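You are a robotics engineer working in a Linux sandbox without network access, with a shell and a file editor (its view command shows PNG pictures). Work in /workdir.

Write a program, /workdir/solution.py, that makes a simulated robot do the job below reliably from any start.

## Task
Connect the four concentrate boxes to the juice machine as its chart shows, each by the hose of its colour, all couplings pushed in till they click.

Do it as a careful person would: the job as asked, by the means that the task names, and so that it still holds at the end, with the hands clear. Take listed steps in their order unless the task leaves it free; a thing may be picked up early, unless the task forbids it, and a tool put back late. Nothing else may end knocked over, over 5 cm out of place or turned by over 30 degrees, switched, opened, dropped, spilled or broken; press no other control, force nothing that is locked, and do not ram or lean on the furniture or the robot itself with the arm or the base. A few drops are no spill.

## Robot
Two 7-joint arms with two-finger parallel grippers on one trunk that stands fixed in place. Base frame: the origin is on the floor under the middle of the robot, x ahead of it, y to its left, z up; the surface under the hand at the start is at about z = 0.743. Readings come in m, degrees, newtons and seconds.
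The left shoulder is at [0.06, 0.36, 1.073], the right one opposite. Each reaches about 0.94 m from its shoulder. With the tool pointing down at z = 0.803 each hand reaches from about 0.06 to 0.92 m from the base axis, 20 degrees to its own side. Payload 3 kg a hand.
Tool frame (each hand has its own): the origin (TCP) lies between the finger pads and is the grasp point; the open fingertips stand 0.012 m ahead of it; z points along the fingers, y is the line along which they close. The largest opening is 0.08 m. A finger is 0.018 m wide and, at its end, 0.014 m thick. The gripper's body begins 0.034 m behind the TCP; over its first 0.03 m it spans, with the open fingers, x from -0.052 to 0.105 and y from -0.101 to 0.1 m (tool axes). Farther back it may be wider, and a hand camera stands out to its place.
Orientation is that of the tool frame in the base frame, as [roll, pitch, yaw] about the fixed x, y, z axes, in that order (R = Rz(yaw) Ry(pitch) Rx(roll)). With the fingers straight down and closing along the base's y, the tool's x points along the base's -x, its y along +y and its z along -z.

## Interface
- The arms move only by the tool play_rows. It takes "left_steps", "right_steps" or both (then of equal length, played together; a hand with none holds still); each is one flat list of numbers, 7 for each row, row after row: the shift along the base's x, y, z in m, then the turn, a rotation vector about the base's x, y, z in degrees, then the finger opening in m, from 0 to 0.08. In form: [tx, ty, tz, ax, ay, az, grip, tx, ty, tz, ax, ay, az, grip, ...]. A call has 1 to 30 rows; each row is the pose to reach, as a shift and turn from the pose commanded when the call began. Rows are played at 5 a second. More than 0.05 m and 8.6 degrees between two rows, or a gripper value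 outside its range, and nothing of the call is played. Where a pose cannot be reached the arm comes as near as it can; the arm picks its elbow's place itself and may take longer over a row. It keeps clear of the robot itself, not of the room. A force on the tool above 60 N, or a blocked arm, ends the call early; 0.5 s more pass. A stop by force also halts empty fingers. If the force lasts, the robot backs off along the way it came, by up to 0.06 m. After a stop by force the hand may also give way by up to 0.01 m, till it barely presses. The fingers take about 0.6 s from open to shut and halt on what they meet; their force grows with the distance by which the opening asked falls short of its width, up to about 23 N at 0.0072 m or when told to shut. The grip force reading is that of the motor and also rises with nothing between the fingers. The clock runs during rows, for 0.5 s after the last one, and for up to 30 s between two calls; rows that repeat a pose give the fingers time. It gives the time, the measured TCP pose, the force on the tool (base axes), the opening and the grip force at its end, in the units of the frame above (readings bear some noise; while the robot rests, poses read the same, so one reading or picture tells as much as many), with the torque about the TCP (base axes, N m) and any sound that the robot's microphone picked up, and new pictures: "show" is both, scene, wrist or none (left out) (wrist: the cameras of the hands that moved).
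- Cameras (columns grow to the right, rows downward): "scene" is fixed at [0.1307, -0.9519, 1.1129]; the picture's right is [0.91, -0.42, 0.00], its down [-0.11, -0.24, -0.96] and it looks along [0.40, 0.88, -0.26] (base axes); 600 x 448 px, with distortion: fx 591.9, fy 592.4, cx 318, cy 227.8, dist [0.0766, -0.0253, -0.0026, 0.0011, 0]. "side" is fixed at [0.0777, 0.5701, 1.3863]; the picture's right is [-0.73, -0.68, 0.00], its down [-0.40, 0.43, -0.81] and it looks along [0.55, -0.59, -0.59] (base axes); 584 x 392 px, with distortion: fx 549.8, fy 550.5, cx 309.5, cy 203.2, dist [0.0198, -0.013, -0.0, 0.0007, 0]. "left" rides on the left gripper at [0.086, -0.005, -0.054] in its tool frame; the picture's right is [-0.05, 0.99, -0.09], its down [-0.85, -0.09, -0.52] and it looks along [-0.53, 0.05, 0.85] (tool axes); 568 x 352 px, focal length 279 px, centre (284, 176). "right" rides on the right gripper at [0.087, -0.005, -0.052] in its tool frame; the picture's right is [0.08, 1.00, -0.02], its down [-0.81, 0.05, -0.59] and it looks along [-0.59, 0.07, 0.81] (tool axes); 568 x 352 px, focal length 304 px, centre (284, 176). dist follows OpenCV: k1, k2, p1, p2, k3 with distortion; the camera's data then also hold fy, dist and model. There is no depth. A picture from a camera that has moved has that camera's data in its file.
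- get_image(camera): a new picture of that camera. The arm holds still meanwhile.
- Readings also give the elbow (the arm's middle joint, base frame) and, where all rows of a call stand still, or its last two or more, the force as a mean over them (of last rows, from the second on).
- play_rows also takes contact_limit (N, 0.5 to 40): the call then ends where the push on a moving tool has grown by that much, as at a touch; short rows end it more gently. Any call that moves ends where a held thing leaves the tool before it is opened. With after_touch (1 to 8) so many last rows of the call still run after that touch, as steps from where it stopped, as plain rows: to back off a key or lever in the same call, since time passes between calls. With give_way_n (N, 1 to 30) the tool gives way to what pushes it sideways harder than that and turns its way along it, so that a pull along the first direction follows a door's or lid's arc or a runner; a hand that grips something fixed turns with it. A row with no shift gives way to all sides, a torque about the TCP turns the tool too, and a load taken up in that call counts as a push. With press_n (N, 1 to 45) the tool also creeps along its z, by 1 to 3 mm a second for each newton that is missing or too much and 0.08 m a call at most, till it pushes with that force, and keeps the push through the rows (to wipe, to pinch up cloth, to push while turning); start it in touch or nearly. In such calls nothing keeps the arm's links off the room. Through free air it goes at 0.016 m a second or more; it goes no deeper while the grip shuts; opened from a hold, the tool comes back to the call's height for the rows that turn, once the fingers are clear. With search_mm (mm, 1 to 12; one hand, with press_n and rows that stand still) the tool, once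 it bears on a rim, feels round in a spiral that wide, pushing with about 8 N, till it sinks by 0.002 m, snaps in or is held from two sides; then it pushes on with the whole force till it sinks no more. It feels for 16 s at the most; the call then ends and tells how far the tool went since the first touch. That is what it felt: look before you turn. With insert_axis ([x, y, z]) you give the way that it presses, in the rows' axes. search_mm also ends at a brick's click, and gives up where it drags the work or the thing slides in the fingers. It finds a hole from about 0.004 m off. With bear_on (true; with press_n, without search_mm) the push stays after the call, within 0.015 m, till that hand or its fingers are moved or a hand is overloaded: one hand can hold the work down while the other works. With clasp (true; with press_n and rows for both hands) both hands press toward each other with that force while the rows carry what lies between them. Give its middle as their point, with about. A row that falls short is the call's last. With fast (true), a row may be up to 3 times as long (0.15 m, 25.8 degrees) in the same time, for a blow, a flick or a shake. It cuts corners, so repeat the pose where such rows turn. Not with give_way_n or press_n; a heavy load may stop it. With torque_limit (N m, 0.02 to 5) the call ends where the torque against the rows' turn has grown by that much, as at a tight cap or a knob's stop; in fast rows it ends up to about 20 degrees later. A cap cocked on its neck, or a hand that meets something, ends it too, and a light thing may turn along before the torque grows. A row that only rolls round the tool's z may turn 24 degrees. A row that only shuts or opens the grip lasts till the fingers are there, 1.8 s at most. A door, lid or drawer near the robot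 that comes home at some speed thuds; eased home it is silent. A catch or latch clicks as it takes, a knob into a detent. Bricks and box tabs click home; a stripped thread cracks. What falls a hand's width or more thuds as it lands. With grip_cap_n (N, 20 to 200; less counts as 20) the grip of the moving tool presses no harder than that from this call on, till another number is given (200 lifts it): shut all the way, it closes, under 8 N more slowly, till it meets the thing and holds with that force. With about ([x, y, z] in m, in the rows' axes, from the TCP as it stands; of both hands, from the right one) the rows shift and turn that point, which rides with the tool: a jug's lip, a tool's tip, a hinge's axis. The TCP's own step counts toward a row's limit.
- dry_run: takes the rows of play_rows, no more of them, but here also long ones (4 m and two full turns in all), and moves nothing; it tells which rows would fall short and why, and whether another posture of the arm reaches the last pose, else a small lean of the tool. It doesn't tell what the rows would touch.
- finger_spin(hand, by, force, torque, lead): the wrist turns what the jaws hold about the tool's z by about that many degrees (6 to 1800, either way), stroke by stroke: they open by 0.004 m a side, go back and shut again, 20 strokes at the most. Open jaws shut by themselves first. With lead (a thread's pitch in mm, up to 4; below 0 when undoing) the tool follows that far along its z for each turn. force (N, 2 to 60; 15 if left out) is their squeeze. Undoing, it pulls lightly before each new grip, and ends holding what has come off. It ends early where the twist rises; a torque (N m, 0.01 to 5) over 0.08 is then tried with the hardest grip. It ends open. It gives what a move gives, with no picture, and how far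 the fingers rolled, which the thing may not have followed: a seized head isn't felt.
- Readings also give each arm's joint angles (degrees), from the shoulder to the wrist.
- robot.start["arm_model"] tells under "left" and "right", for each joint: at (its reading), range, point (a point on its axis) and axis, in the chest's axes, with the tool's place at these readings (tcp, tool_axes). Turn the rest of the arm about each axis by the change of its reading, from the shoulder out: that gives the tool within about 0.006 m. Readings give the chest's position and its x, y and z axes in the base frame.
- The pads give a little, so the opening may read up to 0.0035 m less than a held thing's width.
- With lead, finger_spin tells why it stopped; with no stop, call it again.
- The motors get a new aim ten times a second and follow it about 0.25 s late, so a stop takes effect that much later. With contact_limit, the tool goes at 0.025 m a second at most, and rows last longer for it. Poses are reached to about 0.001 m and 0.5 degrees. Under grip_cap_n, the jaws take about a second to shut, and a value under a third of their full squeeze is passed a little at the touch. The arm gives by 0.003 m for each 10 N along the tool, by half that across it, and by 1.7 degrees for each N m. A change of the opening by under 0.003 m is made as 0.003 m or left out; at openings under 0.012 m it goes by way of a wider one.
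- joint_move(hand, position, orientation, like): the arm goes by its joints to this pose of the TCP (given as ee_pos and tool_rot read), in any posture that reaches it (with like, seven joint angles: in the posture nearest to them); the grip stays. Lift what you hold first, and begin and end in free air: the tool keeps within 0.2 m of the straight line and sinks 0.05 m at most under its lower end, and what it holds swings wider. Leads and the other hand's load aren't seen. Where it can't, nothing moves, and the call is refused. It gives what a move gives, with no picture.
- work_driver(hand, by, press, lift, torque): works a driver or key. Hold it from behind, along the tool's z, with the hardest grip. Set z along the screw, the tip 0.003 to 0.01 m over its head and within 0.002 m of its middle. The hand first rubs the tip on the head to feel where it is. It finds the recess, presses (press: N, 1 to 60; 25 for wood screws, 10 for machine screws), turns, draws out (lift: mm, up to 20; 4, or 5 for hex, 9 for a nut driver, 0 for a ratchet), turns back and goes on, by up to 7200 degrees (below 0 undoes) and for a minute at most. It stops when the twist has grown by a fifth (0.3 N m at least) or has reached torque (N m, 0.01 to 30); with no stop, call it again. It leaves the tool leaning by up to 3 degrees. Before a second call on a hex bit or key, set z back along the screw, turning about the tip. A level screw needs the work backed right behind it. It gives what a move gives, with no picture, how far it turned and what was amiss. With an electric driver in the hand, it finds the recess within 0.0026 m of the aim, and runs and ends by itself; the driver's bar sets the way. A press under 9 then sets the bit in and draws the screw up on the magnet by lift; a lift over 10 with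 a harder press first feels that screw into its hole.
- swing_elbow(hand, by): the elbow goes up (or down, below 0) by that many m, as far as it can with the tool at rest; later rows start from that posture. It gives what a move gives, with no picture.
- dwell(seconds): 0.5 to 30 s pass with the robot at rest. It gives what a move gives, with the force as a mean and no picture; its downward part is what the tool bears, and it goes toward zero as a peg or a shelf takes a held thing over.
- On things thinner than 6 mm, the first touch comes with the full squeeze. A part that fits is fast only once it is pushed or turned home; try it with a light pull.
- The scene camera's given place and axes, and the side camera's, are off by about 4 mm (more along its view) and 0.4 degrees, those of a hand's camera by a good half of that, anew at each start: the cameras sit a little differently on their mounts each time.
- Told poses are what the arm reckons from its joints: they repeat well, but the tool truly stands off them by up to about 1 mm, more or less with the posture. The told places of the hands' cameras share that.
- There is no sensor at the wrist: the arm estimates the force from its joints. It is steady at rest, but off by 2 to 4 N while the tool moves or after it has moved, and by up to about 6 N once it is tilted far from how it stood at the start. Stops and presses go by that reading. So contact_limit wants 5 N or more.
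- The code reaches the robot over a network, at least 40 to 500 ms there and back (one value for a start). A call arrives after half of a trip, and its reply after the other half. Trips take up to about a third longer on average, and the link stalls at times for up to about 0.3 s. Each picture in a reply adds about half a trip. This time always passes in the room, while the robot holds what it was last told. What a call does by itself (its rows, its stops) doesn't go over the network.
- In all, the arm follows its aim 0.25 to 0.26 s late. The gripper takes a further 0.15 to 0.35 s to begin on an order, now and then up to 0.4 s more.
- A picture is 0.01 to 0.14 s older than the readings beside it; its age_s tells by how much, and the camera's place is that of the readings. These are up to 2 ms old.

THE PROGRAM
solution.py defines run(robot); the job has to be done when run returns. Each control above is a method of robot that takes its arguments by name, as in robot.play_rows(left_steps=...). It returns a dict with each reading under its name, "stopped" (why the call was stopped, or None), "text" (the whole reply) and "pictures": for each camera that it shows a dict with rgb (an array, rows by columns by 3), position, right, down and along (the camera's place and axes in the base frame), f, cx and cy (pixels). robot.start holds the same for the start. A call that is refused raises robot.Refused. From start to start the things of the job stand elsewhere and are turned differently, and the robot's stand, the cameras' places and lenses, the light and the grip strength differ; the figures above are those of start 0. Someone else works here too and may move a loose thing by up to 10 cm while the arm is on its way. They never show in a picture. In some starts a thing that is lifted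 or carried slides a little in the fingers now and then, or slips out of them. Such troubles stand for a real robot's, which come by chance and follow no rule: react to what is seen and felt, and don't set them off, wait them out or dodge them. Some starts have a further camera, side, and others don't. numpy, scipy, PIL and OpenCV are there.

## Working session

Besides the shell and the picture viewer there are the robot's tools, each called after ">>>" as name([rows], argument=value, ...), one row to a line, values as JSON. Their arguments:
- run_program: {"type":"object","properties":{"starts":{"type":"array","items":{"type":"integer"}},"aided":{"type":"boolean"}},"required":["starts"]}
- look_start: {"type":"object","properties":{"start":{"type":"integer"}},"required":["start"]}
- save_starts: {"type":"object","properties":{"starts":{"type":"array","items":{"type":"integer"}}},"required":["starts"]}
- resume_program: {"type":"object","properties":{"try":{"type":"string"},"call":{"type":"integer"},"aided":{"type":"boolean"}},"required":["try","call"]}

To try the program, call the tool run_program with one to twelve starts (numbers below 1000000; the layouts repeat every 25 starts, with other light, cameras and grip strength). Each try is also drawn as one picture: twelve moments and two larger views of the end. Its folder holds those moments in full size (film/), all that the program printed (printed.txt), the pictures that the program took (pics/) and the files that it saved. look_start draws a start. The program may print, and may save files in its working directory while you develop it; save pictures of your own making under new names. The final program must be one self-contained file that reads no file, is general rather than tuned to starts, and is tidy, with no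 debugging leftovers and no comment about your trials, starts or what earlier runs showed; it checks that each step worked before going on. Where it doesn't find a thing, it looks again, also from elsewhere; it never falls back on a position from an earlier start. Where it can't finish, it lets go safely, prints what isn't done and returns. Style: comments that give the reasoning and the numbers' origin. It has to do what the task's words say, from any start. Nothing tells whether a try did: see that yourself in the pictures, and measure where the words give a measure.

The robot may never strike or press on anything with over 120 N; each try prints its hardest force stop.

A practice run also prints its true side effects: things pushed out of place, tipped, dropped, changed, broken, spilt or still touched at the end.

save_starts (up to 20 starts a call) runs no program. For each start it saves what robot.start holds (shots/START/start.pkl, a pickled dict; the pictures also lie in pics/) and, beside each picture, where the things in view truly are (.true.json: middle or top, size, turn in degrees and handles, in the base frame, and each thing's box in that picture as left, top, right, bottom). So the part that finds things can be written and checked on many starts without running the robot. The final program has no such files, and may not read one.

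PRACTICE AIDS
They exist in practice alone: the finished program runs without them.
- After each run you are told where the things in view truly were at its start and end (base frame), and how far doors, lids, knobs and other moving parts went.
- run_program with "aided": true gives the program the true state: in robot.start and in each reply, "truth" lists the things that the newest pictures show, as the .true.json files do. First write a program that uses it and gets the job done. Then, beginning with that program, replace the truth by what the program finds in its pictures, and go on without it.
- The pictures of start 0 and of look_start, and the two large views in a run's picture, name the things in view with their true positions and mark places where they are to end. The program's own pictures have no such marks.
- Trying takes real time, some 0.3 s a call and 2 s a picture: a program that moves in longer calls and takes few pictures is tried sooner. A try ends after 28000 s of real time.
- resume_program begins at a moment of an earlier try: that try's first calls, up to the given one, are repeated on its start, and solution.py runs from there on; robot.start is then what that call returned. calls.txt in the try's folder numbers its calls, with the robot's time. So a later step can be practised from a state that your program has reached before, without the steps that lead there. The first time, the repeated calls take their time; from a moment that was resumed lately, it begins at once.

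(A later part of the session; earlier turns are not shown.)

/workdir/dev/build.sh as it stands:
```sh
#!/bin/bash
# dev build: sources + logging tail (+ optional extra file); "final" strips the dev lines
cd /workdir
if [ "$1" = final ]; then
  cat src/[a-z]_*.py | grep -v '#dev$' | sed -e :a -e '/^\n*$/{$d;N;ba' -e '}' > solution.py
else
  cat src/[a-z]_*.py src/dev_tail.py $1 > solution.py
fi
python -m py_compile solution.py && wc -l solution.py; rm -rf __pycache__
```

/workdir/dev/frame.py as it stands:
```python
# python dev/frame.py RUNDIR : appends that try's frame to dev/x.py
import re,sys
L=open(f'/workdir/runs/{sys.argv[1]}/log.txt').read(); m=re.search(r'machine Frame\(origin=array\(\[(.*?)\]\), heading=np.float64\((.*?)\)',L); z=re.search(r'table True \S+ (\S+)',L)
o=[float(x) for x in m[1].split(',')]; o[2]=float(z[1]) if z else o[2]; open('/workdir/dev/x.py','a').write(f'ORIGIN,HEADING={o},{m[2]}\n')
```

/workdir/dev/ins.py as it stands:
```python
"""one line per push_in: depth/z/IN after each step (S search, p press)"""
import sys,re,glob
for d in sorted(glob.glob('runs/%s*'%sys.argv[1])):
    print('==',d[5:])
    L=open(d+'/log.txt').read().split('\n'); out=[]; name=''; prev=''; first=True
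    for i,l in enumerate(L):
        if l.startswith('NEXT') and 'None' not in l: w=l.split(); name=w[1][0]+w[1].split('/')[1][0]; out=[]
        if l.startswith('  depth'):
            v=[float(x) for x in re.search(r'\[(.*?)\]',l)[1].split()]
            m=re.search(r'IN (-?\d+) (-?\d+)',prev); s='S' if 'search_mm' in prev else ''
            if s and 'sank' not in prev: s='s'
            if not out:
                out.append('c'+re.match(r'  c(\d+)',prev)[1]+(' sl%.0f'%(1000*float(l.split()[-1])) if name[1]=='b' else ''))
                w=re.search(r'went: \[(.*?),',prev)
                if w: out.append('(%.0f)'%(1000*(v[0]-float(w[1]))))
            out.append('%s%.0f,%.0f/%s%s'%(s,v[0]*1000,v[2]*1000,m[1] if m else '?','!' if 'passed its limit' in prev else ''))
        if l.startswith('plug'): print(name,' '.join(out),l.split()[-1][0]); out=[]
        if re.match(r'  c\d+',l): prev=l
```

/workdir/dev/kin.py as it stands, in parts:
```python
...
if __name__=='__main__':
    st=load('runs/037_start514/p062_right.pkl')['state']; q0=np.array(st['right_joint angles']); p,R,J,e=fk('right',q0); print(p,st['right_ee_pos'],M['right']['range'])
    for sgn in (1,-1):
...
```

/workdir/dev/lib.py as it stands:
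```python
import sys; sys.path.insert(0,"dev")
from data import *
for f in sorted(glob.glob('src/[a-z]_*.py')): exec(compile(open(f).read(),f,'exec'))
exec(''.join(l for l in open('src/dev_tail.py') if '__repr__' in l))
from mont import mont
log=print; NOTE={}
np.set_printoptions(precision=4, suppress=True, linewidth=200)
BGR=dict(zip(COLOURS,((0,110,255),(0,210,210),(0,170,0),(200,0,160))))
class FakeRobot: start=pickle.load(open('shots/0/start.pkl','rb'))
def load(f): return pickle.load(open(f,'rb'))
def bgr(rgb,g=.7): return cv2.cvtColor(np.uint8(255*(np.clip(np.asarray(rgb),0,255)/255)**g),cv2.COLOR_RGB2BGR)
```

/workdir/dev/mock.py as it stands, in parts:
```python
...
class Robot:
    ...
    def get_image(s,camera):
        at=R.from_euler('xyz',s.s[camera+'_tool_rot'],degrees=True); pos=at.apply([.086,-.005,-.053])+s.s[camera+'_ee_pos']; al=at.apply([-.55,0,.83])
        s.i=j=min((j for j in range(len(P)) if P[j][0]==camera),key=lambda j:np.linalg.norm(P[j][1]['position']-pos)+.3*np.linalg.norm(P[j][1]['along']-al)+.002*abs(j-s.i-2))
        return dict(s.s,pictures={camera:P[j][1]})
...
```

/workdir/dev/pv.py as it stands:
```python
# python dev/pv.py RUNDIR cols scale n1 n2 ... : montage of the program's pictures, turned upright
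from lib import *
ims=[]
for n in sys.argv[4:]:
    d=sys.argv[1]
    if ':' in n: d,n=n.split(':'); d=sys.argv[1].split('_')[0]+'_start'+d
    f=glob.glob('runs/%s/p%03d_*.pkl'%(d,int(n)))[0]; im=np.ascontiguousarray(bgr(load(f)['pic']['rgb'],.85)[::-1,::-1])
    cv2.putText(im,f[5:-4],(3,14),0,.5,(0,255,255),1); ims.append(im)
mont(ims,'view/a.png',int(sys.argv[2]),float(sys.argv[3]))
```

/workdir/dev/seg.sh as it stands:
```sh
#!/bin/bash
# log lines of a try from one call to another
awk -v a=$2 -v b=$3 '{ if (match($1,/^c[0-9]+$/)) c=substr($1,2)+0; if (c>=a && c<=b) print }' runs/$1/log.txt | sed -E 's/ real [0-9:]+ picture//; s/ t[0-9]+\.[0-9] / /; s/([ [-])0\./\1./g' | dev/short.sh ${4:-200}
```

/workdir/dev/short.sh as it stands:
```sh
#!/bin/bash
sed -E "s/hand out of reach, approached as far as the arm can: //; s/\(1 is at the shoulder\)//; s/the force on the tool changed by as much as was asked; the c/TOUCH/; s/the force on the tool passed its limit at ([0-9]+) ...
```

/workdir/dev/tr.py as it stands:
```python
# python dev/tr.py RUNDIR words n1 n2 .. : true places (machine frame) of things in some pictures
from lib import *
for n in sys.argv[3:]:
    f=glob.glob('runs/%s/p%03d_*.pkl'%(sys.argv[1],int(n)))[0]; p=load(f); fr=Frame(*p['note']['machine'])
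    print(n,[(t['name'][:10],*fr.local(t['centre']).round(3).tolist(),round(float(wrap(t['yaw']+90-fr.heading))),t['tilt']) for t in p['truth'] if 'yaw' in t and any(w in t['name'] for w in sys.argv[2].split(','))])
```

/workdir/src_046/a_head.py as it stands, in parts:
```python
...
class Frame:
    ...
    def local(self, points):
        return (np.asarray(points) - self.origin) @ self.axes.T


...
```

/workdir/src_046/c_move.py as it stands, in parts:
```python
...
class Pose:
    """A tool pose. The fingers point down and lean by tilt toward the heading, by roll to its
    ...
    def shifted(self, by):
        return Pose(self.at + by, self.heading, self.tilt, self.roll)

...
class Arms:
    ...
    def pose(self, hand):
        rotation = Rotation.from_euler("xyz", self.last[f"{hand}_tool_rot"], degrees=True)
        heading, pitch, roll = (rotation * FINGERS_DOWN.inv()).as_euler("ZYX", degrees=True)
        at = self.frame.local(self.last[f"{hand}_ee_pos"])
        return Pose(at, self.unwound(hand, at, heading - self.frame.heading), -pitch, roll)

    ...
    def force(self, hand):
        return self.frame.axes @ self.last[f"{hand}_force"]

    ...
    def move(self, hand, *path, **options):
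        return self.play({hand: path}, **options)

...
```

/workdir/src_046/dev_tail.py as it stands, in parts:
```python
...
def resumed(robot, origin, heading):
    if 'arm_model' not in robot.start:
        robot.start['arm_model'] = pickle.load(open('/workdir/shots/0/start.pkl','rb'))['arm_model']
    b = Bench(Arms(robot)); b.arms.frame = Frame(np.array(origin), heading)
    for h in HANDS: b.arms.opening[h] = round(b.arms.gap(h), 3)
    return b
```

View /workdir/view/a.png

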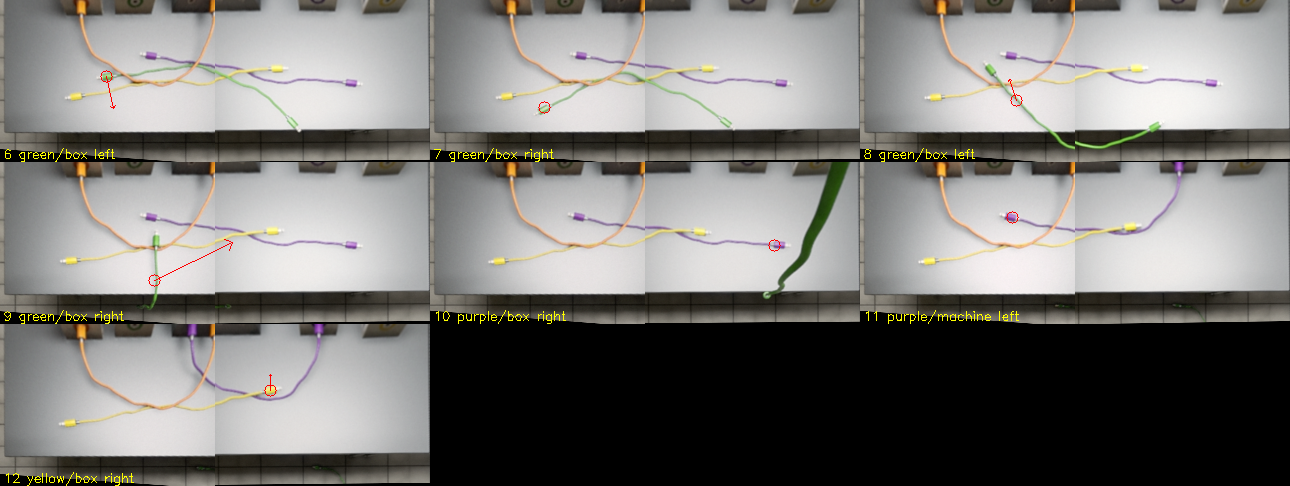

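```bash
cd /workdir && python dev/tr.py 052_start723 "green c,apple" 48 49 50 51 52; python dev/pv.py 052_start723 3 0.9 48 49 51; python dev/ins.py 052 | cut -c1-260 | head -100
```

```text
48 [('green coup', -0.277, 0.288, 0.009, -62, 90), ('green coup', -0.316, -0.226, 0.009, -128, 90), ('apple conc', 0.075, 0.231, 0.095, 0, 0)]
49 [('green coup', -0.02, 0.232, 0.049, 80, 93), ('green coup', -0.311, -0.204, 0.009, -102, 90), ('apple conc', 0.078, 0.232, 0.095, 0, 0)]
50 [('green coup', -0.02, 0.233, 0.049, 58, 93), ('green coup', -0.31, -0.196, 0.009, -104, 90), ('apple conc', 0.078, 0.232, 0.095, 0, 0)]
51 [('green coup', -0.02, 0.231, 0.049, 94, 92), ('green coup', -0.31, -0.197, 0.009, -104, 90), ('apple conc', 0.078, 0.232, 0.095, 0, 0)]
52 [('green coup', -0.163, 0.241, 0.01, 30, 82), ('green coup', -0.325, -0.223, 0.013, -76, 103)]
== 052_start701
ob c98 sl6 S13,-1/13 14,-1/13 s13,-1/12 16,-1/12 18,-0/11 20,-0/12! C
om c152 S5,2/12 6,1/12 s6,2/12 11,0/12 C
pb c176 sl24 S11,2/10 12,-0/10 S15,2/10 16,-0/10 19,-0/10 C
pm c297 S6,-0/11 8,-0/9 S9,1/9 10,-0/10 13,-0/9 C
yb c335 sl2 S12,2/10 14,-1/10 15,-1/10 16,-1/11 19,-1/10 C
ym c374 S8,3/7 10,1/7 s11,1/6 12,-0/7 16,-1/6 C
gb c399 sl0 17,-0/9 19,0/8 21,-0/8 23,-0/8 C
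== 052_start711
ob c75 sl6 S10,0/13 11,-0/14 S12,2/13 14,-0/13 16,-1/14 C
om c101 S10,-0/11 10,-1/11 s11,0/10 13,-1/10 16,-1/10 C
pb c139 sl2 S16,0/10 18,-0/10 20,0/10! 22,-0/9 C
pm c179 s4,2/11 6,0/11 s7,-1/11 9,-1/9 12,-2/8 14,-2/9 17,-3/8 C
yb c209 sl1 S18,1/10 20,-1/10 22,-1/10 24,-1/10! C
ym c234 S10,-0/11 11,-1/11 S11,0/11 14,-0/11 16,-1/11 C
gb c260 sl6 S14,2/11 14,-0/12 s15,1/11 17,0/11 21,-0/11 C
gm c286 S12,1/10 14,-1/11 16,-1/10 C
== 052_start713
ob c100 sl0 S9,0/15 10,-1/15 s9,-1/14 13,-1/15 C
om c151 S13,0/13 13,-0/13 15,-1/12 18,-2/13 C
pb c189 sl0 S17,1/14 19,-0/15 C
pm c213 S11,0/16 11,-1/16 15,-1/16 C
yb c251 sl2 S17,1/14 18,-0/15 19,-0/14 22,-0/14 C
ym c319 s6,6/8 7,-1/8 s7,5/8 7,0/8 N
gb  N
ym c536 S10,-0/16 10,-2/16 S10,1/16 14,-1/17 C
gm c587 s10,0/16 10,-0/16 s11,-0/16 14,-0/16 C
gb c611 sl0 S19,-0/16 19,-2/16 22,-2/16 C
== 052_start718
ob c73 sl2 S15,-1/12 15,-1/13 17,-0/12 19,-1/12 21,-0/12 C
om c98 S6,1/15 6,-1/14 s6,1/15 8,-0/14 10,-1/14 C
gb c123 sl5 S16,1/13 17,-1/12 18,-1/12 19,-1/12 21,-1/12 C
gm c150 S3,2/16 4,0/15 S4,2/16 5,-0/16 8,-1/15 C
pb c176 sl7 S14,0/13 14,-0/13 S15,2/14 16,-1/13 18,-0/14 C
pm c247 S6,-2/12 7,-2/13 s8,1/12 9,-0/12 11,0/12 14,1/12 C
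yb c273 sl3 S8,0/15 8,-1/14 S9,1/15 10,-0/14 13,-1/14 C
ym c313 S7,2/13 7,0/13 s8,2/13 10,1/13 12,1/13 C
== 052_start723
ob c137 sl8 S12,0/16 12,-0/15 S12,2/15 15,-0/16 19,-0/16 22,-0/16 C
om c190 S12,1/13 14,-0/12 16,-0/12 C
gb c239 sl6 S13,-5/12 14,-6/12 s14,-6/12 15,-4/12 16,-3/12! 18,-2/12! 18,-2/12! 20,-1/12! 20,-1/11! -9,1/? -8,1/? -8,2/? N
pb c317 sl0 S8,2/11 9,0/10 s9,1/11 10,0/10 12,0/16 14,0/14 14,1/11 15,1/10! C
pm c346 S10,1/14 10,-0/14 s10,1/14 11,0/14 14,-0/14 C
yb c385 sl0 S5,2/10 8,0/10 s8,0/9 13,-0/10 19,-1/9 22,-0/10 C
ym c413 s8,-1/12 12,-0/12 14,-0/12 18,-0/12 C
== 052_start803
gb c131 sl0 S5,-6/18 5,-6/18 s5,-6/18 9,-3/17 14,-2/17 C
gm c158 S13,2/11 13,-0/11 14,-0/11 16,-0/11 18,-0/11 C
yb c224 sl6 S14,1/15 14,-1/15 s16,1/15 18,-1/15 21,-1/15 C
ym c264 S11,3/8 11,2/8 12,-0/7 13,-2/6 16,-5/6 20,-6/5 24,-6/5 C
ob c306 sl0 S12,0/10 14,-1/10 16,-1/9 19,-2/10 C
om c331 S10,-4/11 10,-4/11 S14,-2/10 16,-1/10 18,-1/10 20,-0/10 C
pb c356 sl9 s12,-1/16 16,-1/16 s17,-1/16 18,-1/16 22,-1/16 C
pm c395 S10,1/16 10,-1/16 S11,0/16 14,-1/15 C
== 052_start805
ob c154 sl5 S9,1/14 11,-1/14 S12,1/14 14,-1/14 16,-1/14 C
om c180 S7,1/13 9,-0/13 S9,2/13 11,0/12 C
yb c204 sl9 S14,1/11 16,-0/12 S16,1/12 20,-0/12 22,-0/12 C
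ym c269 S5,1/11 5,1/12 S6,1/11 9,-1/11 12,-1/11 14,-1/11 C
pb c297 sl5 S18,1/10 18,-0/10 19,-0/10 22,-0/10 C
pm c335 S8,0/10 9,-1/10 S10,-0/10 11,-1/10 12,-2/11 15,-2/10 C
gb c361 sl4 S12,1/12 14,0/12 s15,2/11 17,1/12 18,1/11 20,0/11 21,1/11 22,0/11 22,0/10 24,0/10! 24,0/9 24,-0/8 -6,-1/? C
gm c400 s8,2/12 8,-0/13 s9,2/13 10,-0/13 12,-0/13 C
== 052_start806
pb c95 sl0 S13,-2/10 13,-2/10 17,-1/10 19,-1/10 C
pm c146 S7,1/14 7,-0/14 S8,1/13 9,-0/14 11,-0/14 13,-1/13 C
ob c187 sl3 S12,1/15 12,-0/15 S13,2/16 14,-0/15 16,-0/16 18,-0/15 C
om c228 S5,-3/14 5,-3/14 s6,-3/14 8,-2/14 10,-1/13 12,-1/14 C
gb c285 sl4 S12,-1/15 13,-1/15 s14,-1/15 15,-1/15 18,-1/15 C
gm c326 S10,2/11 11,1/11 13,0/10 17,-0/9 C
yb c351 sl0 S11,-2/11 12,-2/12 14,-2/11 16,-1/12 C
ym c391 S12,-1/10 13,-2/10 16,-1/10 C
== 052_start808
ob c141 sl0 S13,-0/14 C
om c163 S15,0/13 C
yb c185 sl4 S15,-0/16 C
ym c220 S12,2/15 C
gb c242 sl4 S9,-2/16 10,-2/16 S20,-0/15 C
gm c281 S17,-0/10 C
pb c316 sl9 s21,1/12 23,1/12 26,1/12 C
pm c373 S6,-0/16 7,-2/16 S7,2/15 10,-2/14 14,-2/10 19,-3/5 21,-3/3 22,-3/2 -8,-2/? C
== 052_start810
gb c156 sl6 S19,0/14 C
gm c179 S7,-1/18 9,-2/18 S11,-0/17 C
pb c202 sl5 S14,1/14 18,-0/13 C
pm c240 S11,1/12 14,0/12 17,-1/11 C
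ob c264 sl5 S15,-1/17 15,-1/16 S16,1/16 20,-1/14 C
om c374 S5,-1/16 9,-2/16 S10,-2/15 14,-4/14 C
yb c429 sl7 S8,-4/13 10,-4/13 S17,-1/12 23,-1/11 27,-0/10 C
ym c770 s-4,-1/17 -2,-2/16 s-2,4/16 3,2/13 8,1/11 13,0/8 18,0/7 23,1/7 25,0/6 27,-1/5 27,-0/4 27,-0/4 N
ym c846 S2,-7/17 2,-7/17 S6,-1/16 11,-1/13 14,-1/11 21,-1/8 C
== 052_start816
pb c104 sl0 S14,2/13 15,-0/13 16,-0/13 22,-1/13 C
pm c145 s9,2/10 9,2/11 S9,0/11 11,-2/10 15,-3/10 21,-3/10 C
gb c200 sl4 s10,-3/12 14,-4/11 s14,-4/11 15,-3/11 16,-3/10 20,-3/10 C
gm c227 S13,1/14 14,-0/14 18,-0/14 C
ob c249 sl3 s10,1/14 14,-0/13 s14,0/14 20,-0/13 C
om c299 S13,-0/12 14,-0/13 18,-1/13 C
yb c323 sl0 S13,2/15 14,-1/15 16,-1/14 20,-1/14 C
ym c362 s10,1/14 12,1/13 17,-0/13 C
```

View /workdir/view/a.png

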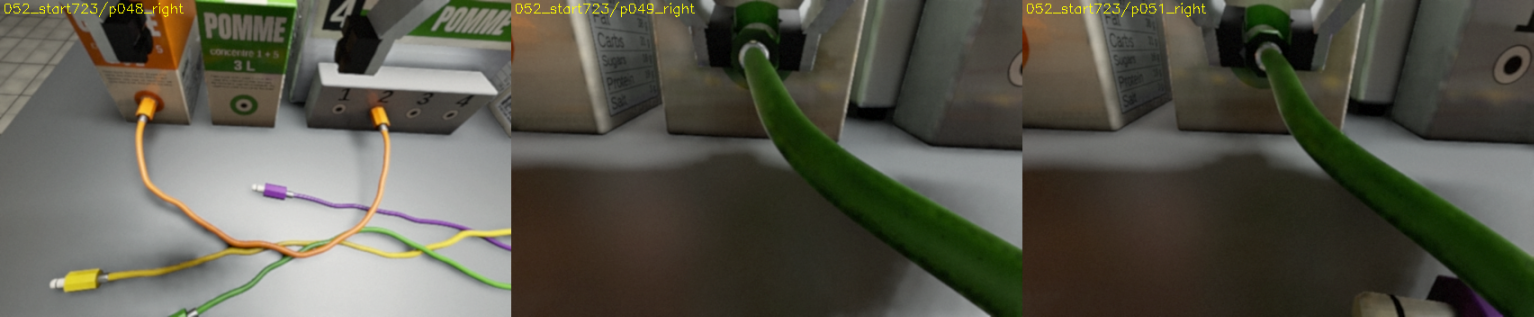

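```bash
cd /workdir && dev/sum.sh 052_start810 | tail -1 | sed 's/unseen {[a-z\/, ]*}/U/g'; S=.0031 python dev/top.py 052_start810 4 33 5
```

```text
Po Pp Pg Py Pg Py Po Pp Pg Py Pg Pg | c114 ob Rfree | c129 ob Lfree | c143 gb R + reach164! reach165! | c168 gm L - - + | c189 pb L - + | c215 pm Lfree | c229 pm R - - + | c251 ob L - - - + | c278 om Rfree | c292 om Lfree | c306 om Lfree | c321 om Lfree | c336 om Lfree | c350 om Lfree | c364 om L - - - + | c386 yb Rfree | c401 yb Rfree | c416 yb R - - - - + | c444 ym Rfree | c458 ym Lfree | c472 ym Rfree | c487 ym Rfree | c503 ym Lfree | c517 ym Lfree | c532 ym Rfree | c547 ym Lfree | c562 ym Lfree | c580 ym Lfree | c594 ym Rfree TAKE! | c608 ym Lfree | c623 ym Lfree | c638 ym Lfree | c654 ym Lfree | c671 ym Lfree | c685 ym Lfree | c699 ym Rfree | c713 ym Lfree | c728 ym Lfree | c742 ym Lfree hooked U | c760 ym L - - - - - - - - - - - - regrip NONE! Pp half {yellow/machine} | c807 ym Lfree | c822 ym Lfree | c836 ym L - - - - - +
```

View /workdir/view/a.png

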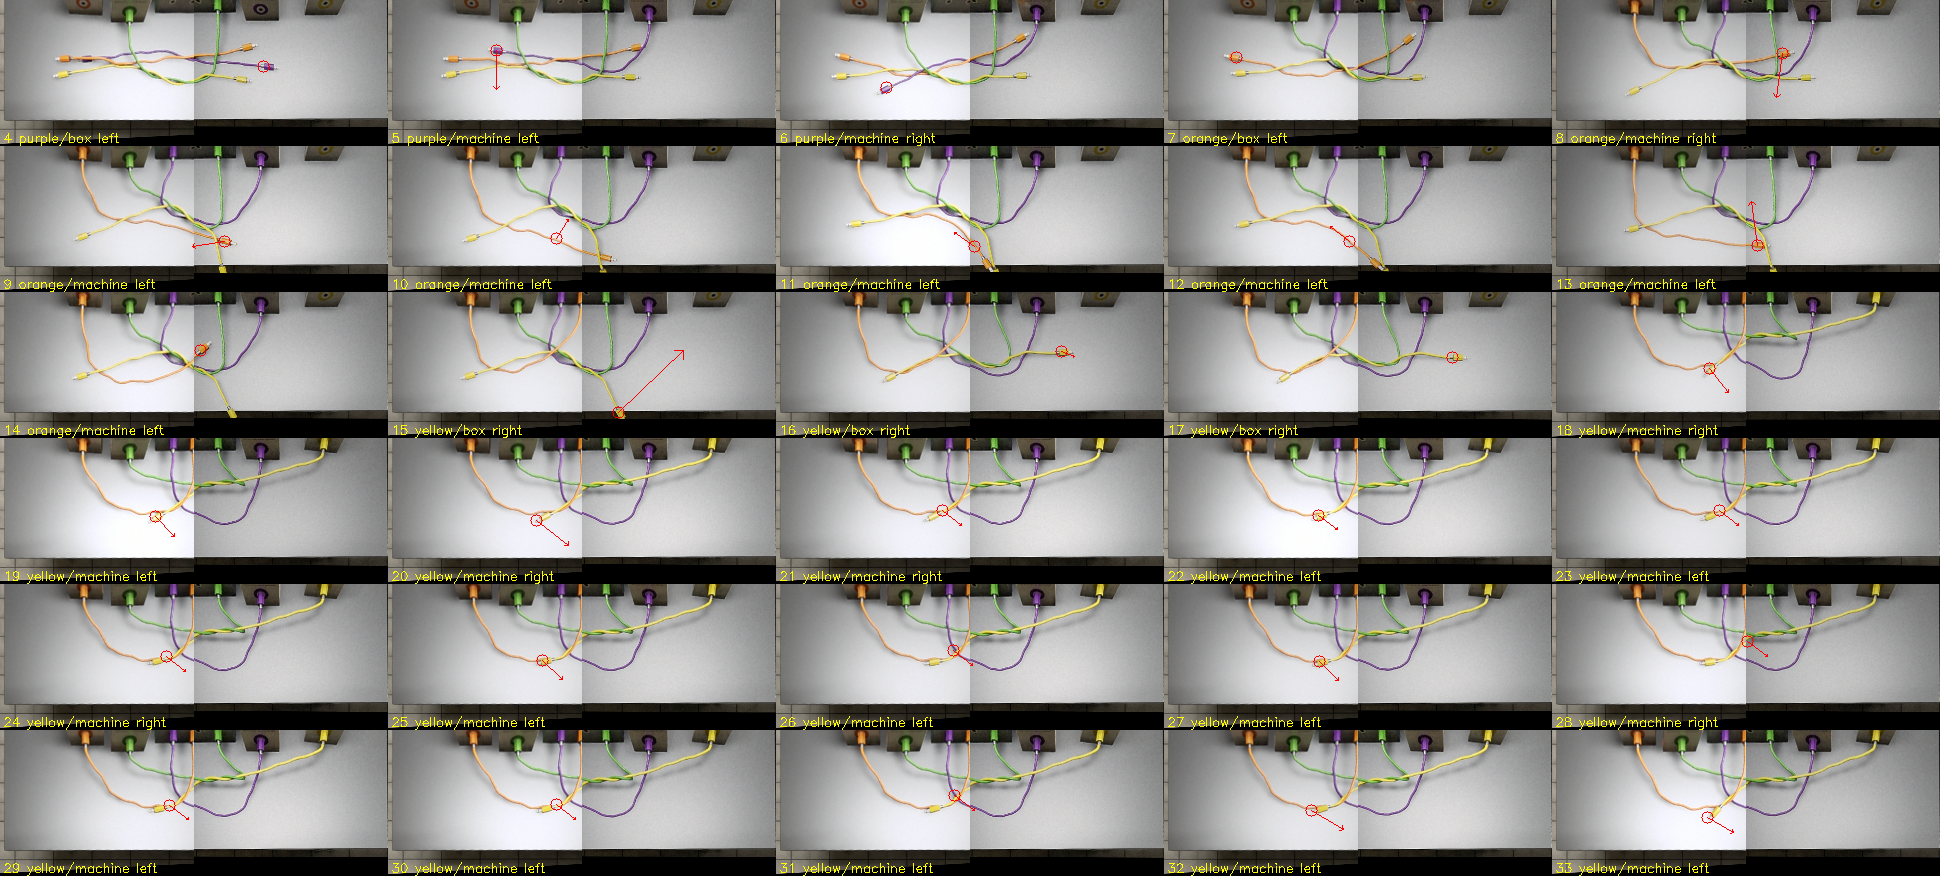

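```bash
cd /workdir && S=.0014 python dev/top.py 052_start810 0 3 2; dev/seg.sh 052_start810 446 457 150;  dev/seg.sh 052_start810 474 486 150 | grep -v "^ c[0-9]* l "
```

```text
 c446 p081_left
closer yellow/machine ['0.91 -.208 .112 132']
 hold 1.25 + 1.01 at 0 skew 0 of 33
GRIP right (-.208 .112 .0202 h132 t5) -> (-.283 .052 .0202 h151 t5)
 c447 r [-.2045 .1085 .25 ] 132 0 -0 F [-1.5,.4,1.6] g .0338 J -25 12 58 -93 
 c447 l [-.2631 .5187 .4646] 0 -0 0 F [1.3,-.5,.4] g .0801 J -17 -9 81 -16 
 c448 r [-.2072 .1117 .0449] 132 5 -0 F [-.3,-1.2,2.7] g .0338 J -15 25 38 -103 {cl11} 
 c449 r [-.2086 .1123 .0208] 132 5 -0 F [-.2,-.6,1.0] g .0338 J -15 28 37 -104 {cl7} 
 c450 r [-.2085 .1123 .0208] 132 5 0 F [.6,-1.2,1.1] g .0174 J -15 27 37 -104 ['IN 6 -8']
 c451 r [-.278 .0494 .0997] 152 0 -0 F [3.4,-1.1,-1.6] g .0174 J -18 15 32 -114 {cl11} ['IN 5 -8']
 c452 r [-.2831 .0524 .0454] 152 5 0 F [1.2,-.5,.3] g .0174 J -13 23 29 -121 {cl11} ['IN 6 -9']
 c453 r [-.2825 .0515 .0224] 152 5 -0 F [2.5,-2.5,2.0] g .0174 J -11 25 27 -123 {cl7} ['IN 5 -8']
 c454 r [-.2839 .0518 .0223] 152 5 -0 F [.4,-1.1,-.8] g .0343 J -10 25 27 -123 
 c455 r [-.2793 .0493 .3102] 152 0 0 F [-1.9,1.1,-1.1] g .0343 J -23 2 58 -105 {cl11} 
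 c456 l [-.2809 .2744 .4374] -0 -7 0 F [1.7,-.7,.8] g .0801 J 4 3 86 9 
 c456 r [-.2809 -.2658 .4366] -0 -7 -0 F [.3,.8,-.4] g .0801 J -24 -8 84 25 
 c457 p082_left
 c474 p087_right
 hold 2.34 + 2.09 at 0 skew 0 of 52
GRIP right (-.227 .139 .0132 h120 t5) -> (-.302 .039 .0132 h145 t5)
 c475 r [-.2244 .1345 .2501] 120 -0 0 F [-1.7,-.7,.0] g .0252 J -14 7 58 -74 
 c476 r [-.2275 .1384 .0382] 120 5 -0 F [-1.2,.4,1.8] g .0252 J -6 16 35 -82 {cl11} 
 c477 r [-.2256 .1393 .0186] 120 5 -0 F [-.3,-1.2,1.7] g .0252 J -7 17 33 -83 {cl7} TOUCH 
 c478 r [-.2272 .1378 .013 ] 120 5 0 F [-1.1,-1.1,1.5] g .0252 J -6 17 34 -83 {cl7} 
 c479 r [-.2273 .1382 .013 ] 120 5 0 F [-1.4,-.5,.8] g .0078 J -6 17 34 -83 
 c480 r [-.2976 .0358 .0929] 146 -0 0 F [.7,-.8,-3.1] g .0078 J -7 6 28 -101 {cl11} 
 c481 r [-.3026 .0388 .0384] 146 5 -0 F [2.7,-1.8,-.7] g .0078 J -1 15 24 -110 {cl11} 
 c482 r [-.3015 .0381 .0153] 146 5 -0 F [.5,.7,1.3] g .0078 J 0 15 21 -110 {cl7} 
 c483 r [-.3022 .0373 .0155] 146 5 -0 F [-.4,1.7,-1.1] g .0247 J 0 15 21 -110 
 c484 r [-.2981 .0348 .3092] 146 0 -0 F [.5,-.2,-1.3] g .0247 J -9 0 57 -97 {cl11} 
 c485 r [-.2812 -.265 .4375] -0 -7 0 F [.3,1.0,-.1] g .0798 J -14 -3 84 20 
 c486 p088_left
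```

View /workdir/view/a.png

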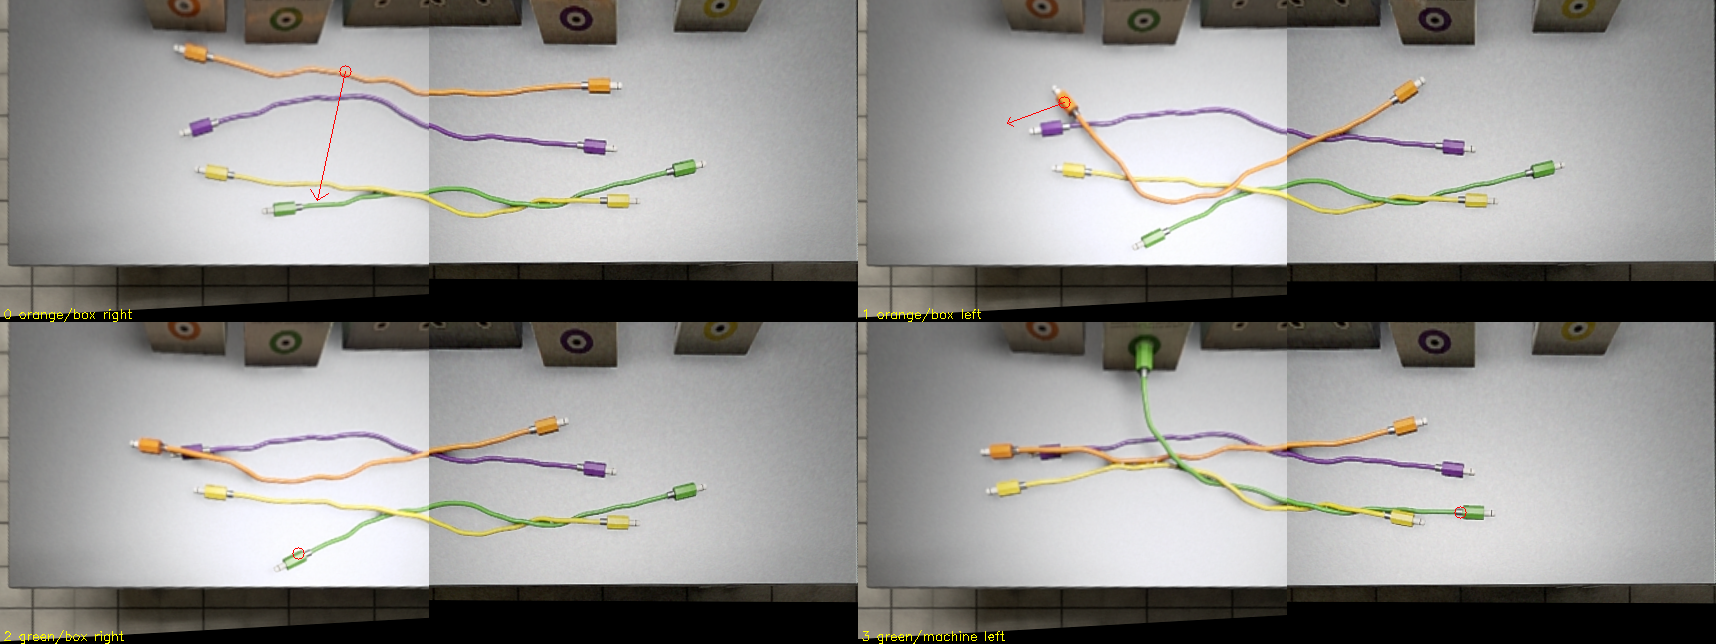

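```bash
cd /workdir && dev/sum.sh 052_start713 | tail -1 | sed 's/unseen {[a-z\/, ]*}/U/g'; S=.0031 python dev/top.py 052_start713 8 32 5
```

```text
Pg Pp Po Py Po | c73 ob Lfree | c87 ob L - - - + | c114 om Rrake | c126 om Rfree | c140 om R elbow reach148! - - - + | c162 pb Rfree | c176 pb R - + | c201 pm R elbow reach210! - - + | c223 yb Rfree | c238 yb R - - - + | c265 ym Lfree TAKE! | c279 ym Lfree | c293 ym Lfree | c308 ym R - - - - NONE! | c336 ym Rfree | c350 gb Rfree | c365 gb Rfree TAKE! | c379 gb Rfree U | c394 yb Rfree TAKE! Py | c418 gb Rfree | c433 gb Rfree | c448 gb R NONE! | c468 ym Rfree | c482 ym Lfree | c496 ym Rfree slip507! | c510 ym Rfree | c524 ym R - - - + | c548 gm Rrake TAKE! | c562 gm Rrake hooked | c576 gm R - - - + | c598 gb R - - +
```

View /workdir/view/a.png

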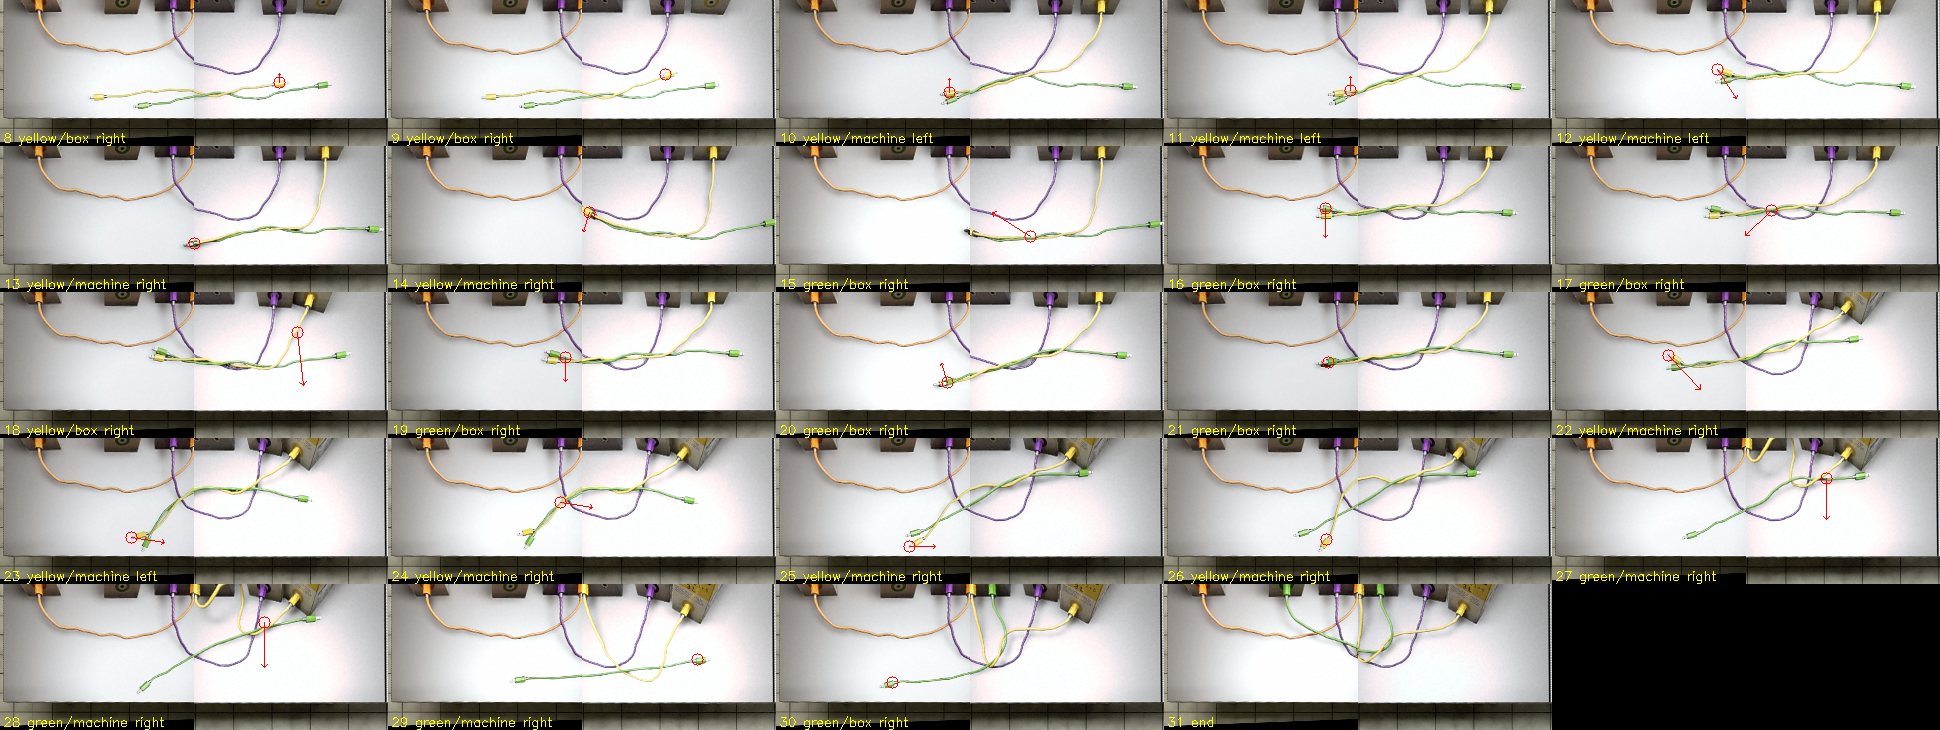

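```bash
cd /workdir && dev/seg.sh 052_start713 265 420 150 | grep -E "GRIP|take fail|g \.0[01][0-9]* J[^{]*$|g \.02[0-9]* J[^{]*$" | cut -c1-110 | head -40
cat > dev/x.py <<'E'
def run(robot):
    b = resumed(robot, ORIGIN, HEADING); arms = b.arms
    ims=[robot.get_image(camera=c)['pictures'][c]['rgb'] for c in ('scene','right')]
    p=arms.pose('right')
    arms.move('left', Pose(np.array([-.25,.16,.25]),-70,0), Pose(np.array([-.22,.12,.2]),-70,30))
    ims.append(robot.get_image(camera='left')['pictures']['left']['rgb'])
    cv2.imwrite('mine.png', np.hstack([cv2.resize(i,(i.shape[1]*400//i.shape[0],400)) for i in ims])[...,::-1])
E
python dev/frame.py 052_start701; dev/build.sh dev/x.py
```

```text
GRIP left (-.258 .063 .0202 h-83 t5) -> (-.213 .063 .0202 h-92 t5)
take failed
GRIP left (-.252 .023 .0132 h-82 t5) -> (-.207 .023 .0132 h-91 t5)
 c285 l [-.2511 .0236 .0142] -82 5 0 F [.4,-.4,-.6] g .0075 J 19 -20 32 -27 
GRIP left (-.186 .087 .0132 h-105 t5) -> (-.276 .027 .0132 h-84 t5)
 c296 l [-.1852 .0921 .25 ] -105 0 0 F [.5,-.6,-.1] g .0246 J 9 -4 61 -66 
 c299 l [-.1865 .087 .013 ] -105 5 0 F [.4,.0,.0] g .0075 J 9 -3 35 -68 
 c304 l [-.2759 .0269 .031 ] -84 5 -0 F [.9,-.4,-.7] g .0255 J 7 -2 29 -38 
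GRIP right (-.271 -.003 .0155 h99 t30)
 c314 r [-.2708 -.0031 .0161] 99 30 0 F [-1.6,.0,3.8] g .018 J 40 20 15 -107 ['IN 9 -8']
 c320 r [-.0362 -.0315 .0559] 0 30 0 F [-12.6,.2,-.6] g .018 J -13 -2 2 23 ['IN 8 -7']
 c322 r [-.0363 -.0335 .0568] 1 30 -0 F [-11.5,-.7,-.9] g .018 J -13 -2 3 22 ['IN 8 -6']
 c324 r [-.0364 -.0351 .0582] 1 30 -0 F [-1.2,-.2,-.6] g .018 J -13 -2 2 22 MISS .004 ['IN 8 -7']
 c325 r [-.0583 -.0349 .0581] 1 30 -0 F [1.0,-.4,-.3] g .018 J -14 -2 0 23 ['IN 8 -7']
GRIP right (-.175 -.026 .0202 h60 t5) -> (-.235 -.006 .0202 h71 t5)
 c342 r [-.1745 -.0261 .0206] 60 5 0 F [-.6,-.1,1.2] g .018 J 9 -5 23 -38 ['IN 2 -12']
GRIP right (-.252 -.190 .0132 h79 t5) -> (-.177 -.070 .0132 h86 t5)
 c356 r [-.2524 -.1896 .0137] 79 5 -0 F [-.9,-.6,1.8] g .006 J 6 7 14 -83 
GRIP right (-.164 .099 .0202 h77 t5) -> (-.254 .099 .0202 h95 t5)
take failed
GRIP right (-.171 -.080 .0132 h80 t5) -> (-.246 -.000 .0132 h111 t5)
 c385 r [-.1708 -.0808 .0133] 80 5 -0 F [-1.0,-.4,.6] g .006 J 2 8 24 -74 
GRIP right (-.094 -.321 .0154 h-13 t30) -> (-.259 -.341 .0154 h-69 t30)
take failed
GRIP right (-.172 .051 .0132 h77 t5) -> (-.247 .051 .0132 h92 t5)
1621 solution.py
```

>>> resume_program(try="052_start701", call=425, aided=true)

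```text
start 701: the program ran to its end; ended at 1562 s after 4 calls; force stops 1, the hardest at 60 N; side effects: ju pineapple hose is still touched; picture: runs/057_start701/film.png
truly, at the start (base frame, m): orange hose middle [0.636, -0.13, 0.739]; orange coupling middle [0.62, 0.156, 0.744], turned 164.0 degrees; orange coupling middle [0.626, -0.416, 0.744], turned 119.0 degrees; green hose middle [0.491, -0.177, 0.742]; green coupling middle [0.451, 0.102, 0.744], turned 177.0 degrees; green coupling middle [0.442, -0.452, 0.744], turned -27.0 degrees; purple hose middle [0.645, -0.128, 0.742]; purple coupling middle [0.551, 0.127, 0.744], turned 6.0 degrees; purple coupling middle [0.579, -0.376, 0.744], turned -138.0 degrees; yellow hose middle [0.529, -0.069, 0.739]; yellow coupling middle [0.521, 0.213, 0.744], turned -23.0 degrees; yellow coupling middle [0.456, -0.34, 0.744], turned 136.0 degrees; apple concentrate box middle [0.773, 0.094, 0.83], turned -80.0 degrees; orange concentrate box middle [0.785, 0.311, 0.83], turned -55.0 degrees; grape concentrate box middle [0.751, -0.346, 0.83], turned -96.0 degrees; pineapple concentrate box middle [0.72, -0.512, 0.83], turned -57.0 degrees
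truly, at the end (base frame, m): orange hose middle [0.598, 0.076, 0.756]; orange coupling middle [0.739, 0.233, 0.784], turned 53.0 degrees; orange coupling middle [0.712, -0.085, 0.784], turned -170.0 degrees; green hose middle [0.601, -0.041, 0.799]; green coupling middle [0.726, 0.116, 0.784], turned 144.0 degrees; green coupling middle [0.615, -0.28, 0.754], turned 124.0 degrees; purple hose middle [0.564, -0.184, 0.76]; purple coupling middle [0.717, -0.027, 0.784], turned -95.0 degrees; purple coupling middle [0.663, -0.35, 0.784], turned -165.0 degrees; yellow hose middle [0.605, -0.278, 0.867]; yellow coupling middle [0.706, -0.142, 0.785], turned 85.0 degrees; yellow coupling middle [0.671, -0.452, 0.785], turned 77.0 degrees; grape concentrate box middle [0.756, -0.35, 0.83], turned -90.0 degrees; pineapple concentrate box middle [0.763, -0.468, 0.83], turned -100.0 degrees; apple concentrate box middle [0.818, 0.108, 0.83], turned -95.0 degrees; orange concentrate box middle [0.831, 0.229, 0.83], turned -93.0 degrees
```

View /workdir/runs/057_start701/mine.png

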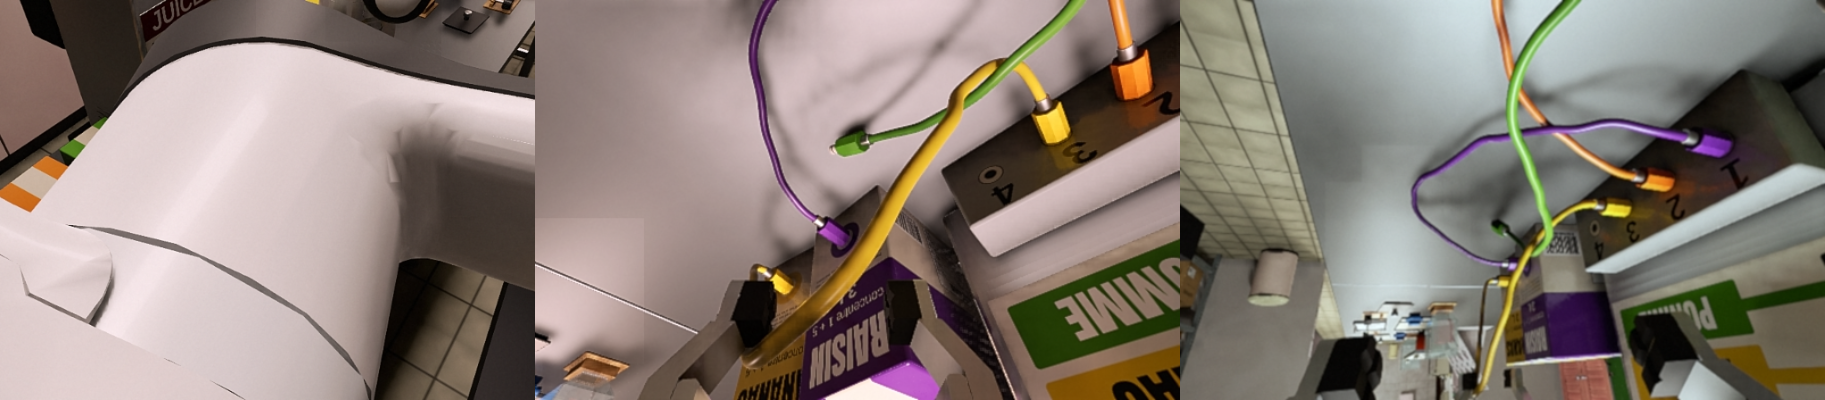

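```bash
cd /workdir && cat > dev/x.py <<'E'
def run(robot):
    b = resumed(robot, ORIGIN, HEADING); arms = b.arms; ims=[]
    def look(tag):
        r=robot.get_image(camera='right'); im=r['pictures']['right']['rgb'].copy(); cv2.putText(im,tag,(5,30),0,1,(255,0,0),2); ims.append(cv2.resize(im,None,fx=.55,fy=.55))
        print(tag,[arms.frame.local(t['centre']).round(3) for t in r['truth'] if t['name']=='yellow hose'], arms.force('right'), arms.pose('right').roll, arms.last['right_joint angles'])
    p=arms.pose('right').shifted([-.03,0,-.06]); arms.opening['right']=.08
    arms.move('right', p, step=.02); look('open')
    for roll in (20,-20,35,-35,50,-50):
        arms.move('right', Pose(p.at,p.heading,0,roll), step=.02, hold=1); look('roll %d'%roll)
    for yaw in (45,90,135):
        arms.move('right', Pose(p.at,p.heading+yaw,0,0), step=.02); look('yaw %d'%yaw)
    cv2.imwrite('mine.png', np.vstack([np.hstack(ims[:5]),np.hstack(ims[5:])])[...,::-1])
E
python dev/frame.py 052_start701; dev/build.sh dev/x.py
```

```text
1626 solution.py
```

>>> resume_program(try="052_start701", call=425, aided=true)

```text
start 701: the program ran to its end; ended at 1586 s after 20 calls; force stops 0; side effects: none; picture: runs/058_start701/film.png
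truly, at the start (base frame, m): orange hose middle [0.636, -0.13, 0.739]; orange coupling middle [0.62, 0.156, 0.744], turned 164.0 degrees; orange coupling middle [0.626, -0.416, 0.744], turned 119.0 degrees; green hose middle [0.491, -0.177, 0.742]; green coupling middle [0.451, 0.102, 0.744], turned 177.0 degrees; green coupling middle [0.442, -0.452, 0.744], turned -27.0 degrees; purple hose middle [0.645, -0.128, 0.742]; purple coupling middle [0.551, 0.127, 0.744], turned 6.0 degrees; purple coupling middle [0.579, -0.376, 0.744], turned -138.0 degrees; yellow hose middle [0.529, -0.069, 0.739]; yellow coupling middle [0.521, 0.213, 0.744], turned -23.0 degrees; yellow coupling middle [0.456, -0.34, 0.744], turned 136.0 degrees; apple concentrate box middle [0.773, 0.094, 0.83], turned -80.0 degrees; orange concentrate box middle [0.785, 0.311, 0.83], turned -55.0 degrees; grape concentrate box middle [0.751, -0.346, 0.83], turned -96.0 degrees; pineapple concentrate box middle [0.72, -0.512, 0.83], turned -57.0 degrees
truly, at the end (base frame, m): orange hose middle [0.598, 0.076, 0.756]; orange coupling middle [0.739, 0.233, 0.784], turned 53.0 degrees; orange coupling middle [0.712, -0.085, 0.784], turned -170.0 degrees; green hose middle [0.574, -0.034, 0.757]; green coupling middle [0.726, 0.116, 0.784], turned 142.0 degrees; green coupling middle [0.607, -0.292, 0.744], turned 22.0 degrees; purple hose middle [0.564, -0.184, 0.759]; purple coupling middle [0.717, -0.027, 0.784], turned -95.0 degrees; purple coupling middle [0.663, -0.35, 0.784], turned -164.0 degrees; yellow hose middle [0.558, -0.28, 0.765]; yellow coupling middle [0.706, -0.142, 0.784], turned 84.0 degrees; grape concentrate box middle [0.756, -0.35, 0.83], turned -90.0 degrees;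 pineapple concentrate box middle [0.763, -0.468, 0.83], turned -100.0 degrees
open [array([-0.138, -0.185,  0.099])] [-1.0566 -0.5036  0.1   ] 0.0 [-15.4, 11.9, 25.4, 136.1, -9.0, 33.6, 64.1]
roll 20 [array([-0.14 , -0.186,  0.091])] [-1.4739 -0.3428 -0.8   ] 20.10000000000001 [-30.3, 11.4, 41.0, 146.0, 22.6, 9.2, 33.7]
roll -20 [array([-0.134, -0.183,  0.104])] [-0.9703 -1.3994  0.4   ] -20.099999999999998 [-6.2, 19.0, 20.2, 122.0, -18.4, 59.6, 72.8]
roll 35 [array([-0.14 , -0.183,  0.084])] [-1.6118  0.0457  0.6   ] 35.00000000000001 [-60.6, 29.8, 73.0, 148.3, 44.7, -9.5, 3.2]
roll -35 [array([-0.13 , -0.178,  0.107])] [ 1.367  -1.6767 -0.8   ] -34.999999999999986 [3.3, 26.3, 13.9, 110.5, -21.0, 77.6, 75.1]
roll 50 [array([-0.138, -0.18 ,  0.079])] [-1.2402 -1.7268  1.7   ] 50.09999999999999 [-73.0, 65.7, 82.3, 149.7, 45.0, -29.3, -22.2]
roll -50 [array([-0.155, -0.182,  0.029])] [-0.4785 -0.247  -1.1   ] -50.09999999999999 [9.7, 35.5, 10.1, 98.1, -23.4, 95.2, 75.4]
yaw 45 [array([-0.155, -0.182,  0.029])] [-1.5447 -0.6511 -0.8   ] 0.10000000000000074 [-10.7, 11.3, 20.6, 136.4, -7.2, 33.0, 17.1]
yaw 90 [array([-0.155, -0.182,  0.029])] [-3.2465 -0.7144  1.1   ] -0.19999999999999393 [-15.4, 11.8, 25.5, 136.1, -9.7, 33.6, -25.7]
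yaw 135 [array([-0.155, -0.182,  0.029])] [ 0.362 -1.673 -0.2  ] 0.09999999999999377 [-24.2, 13.3, 33.8, 135.8, -13.4, 34.0, -68.4]
```

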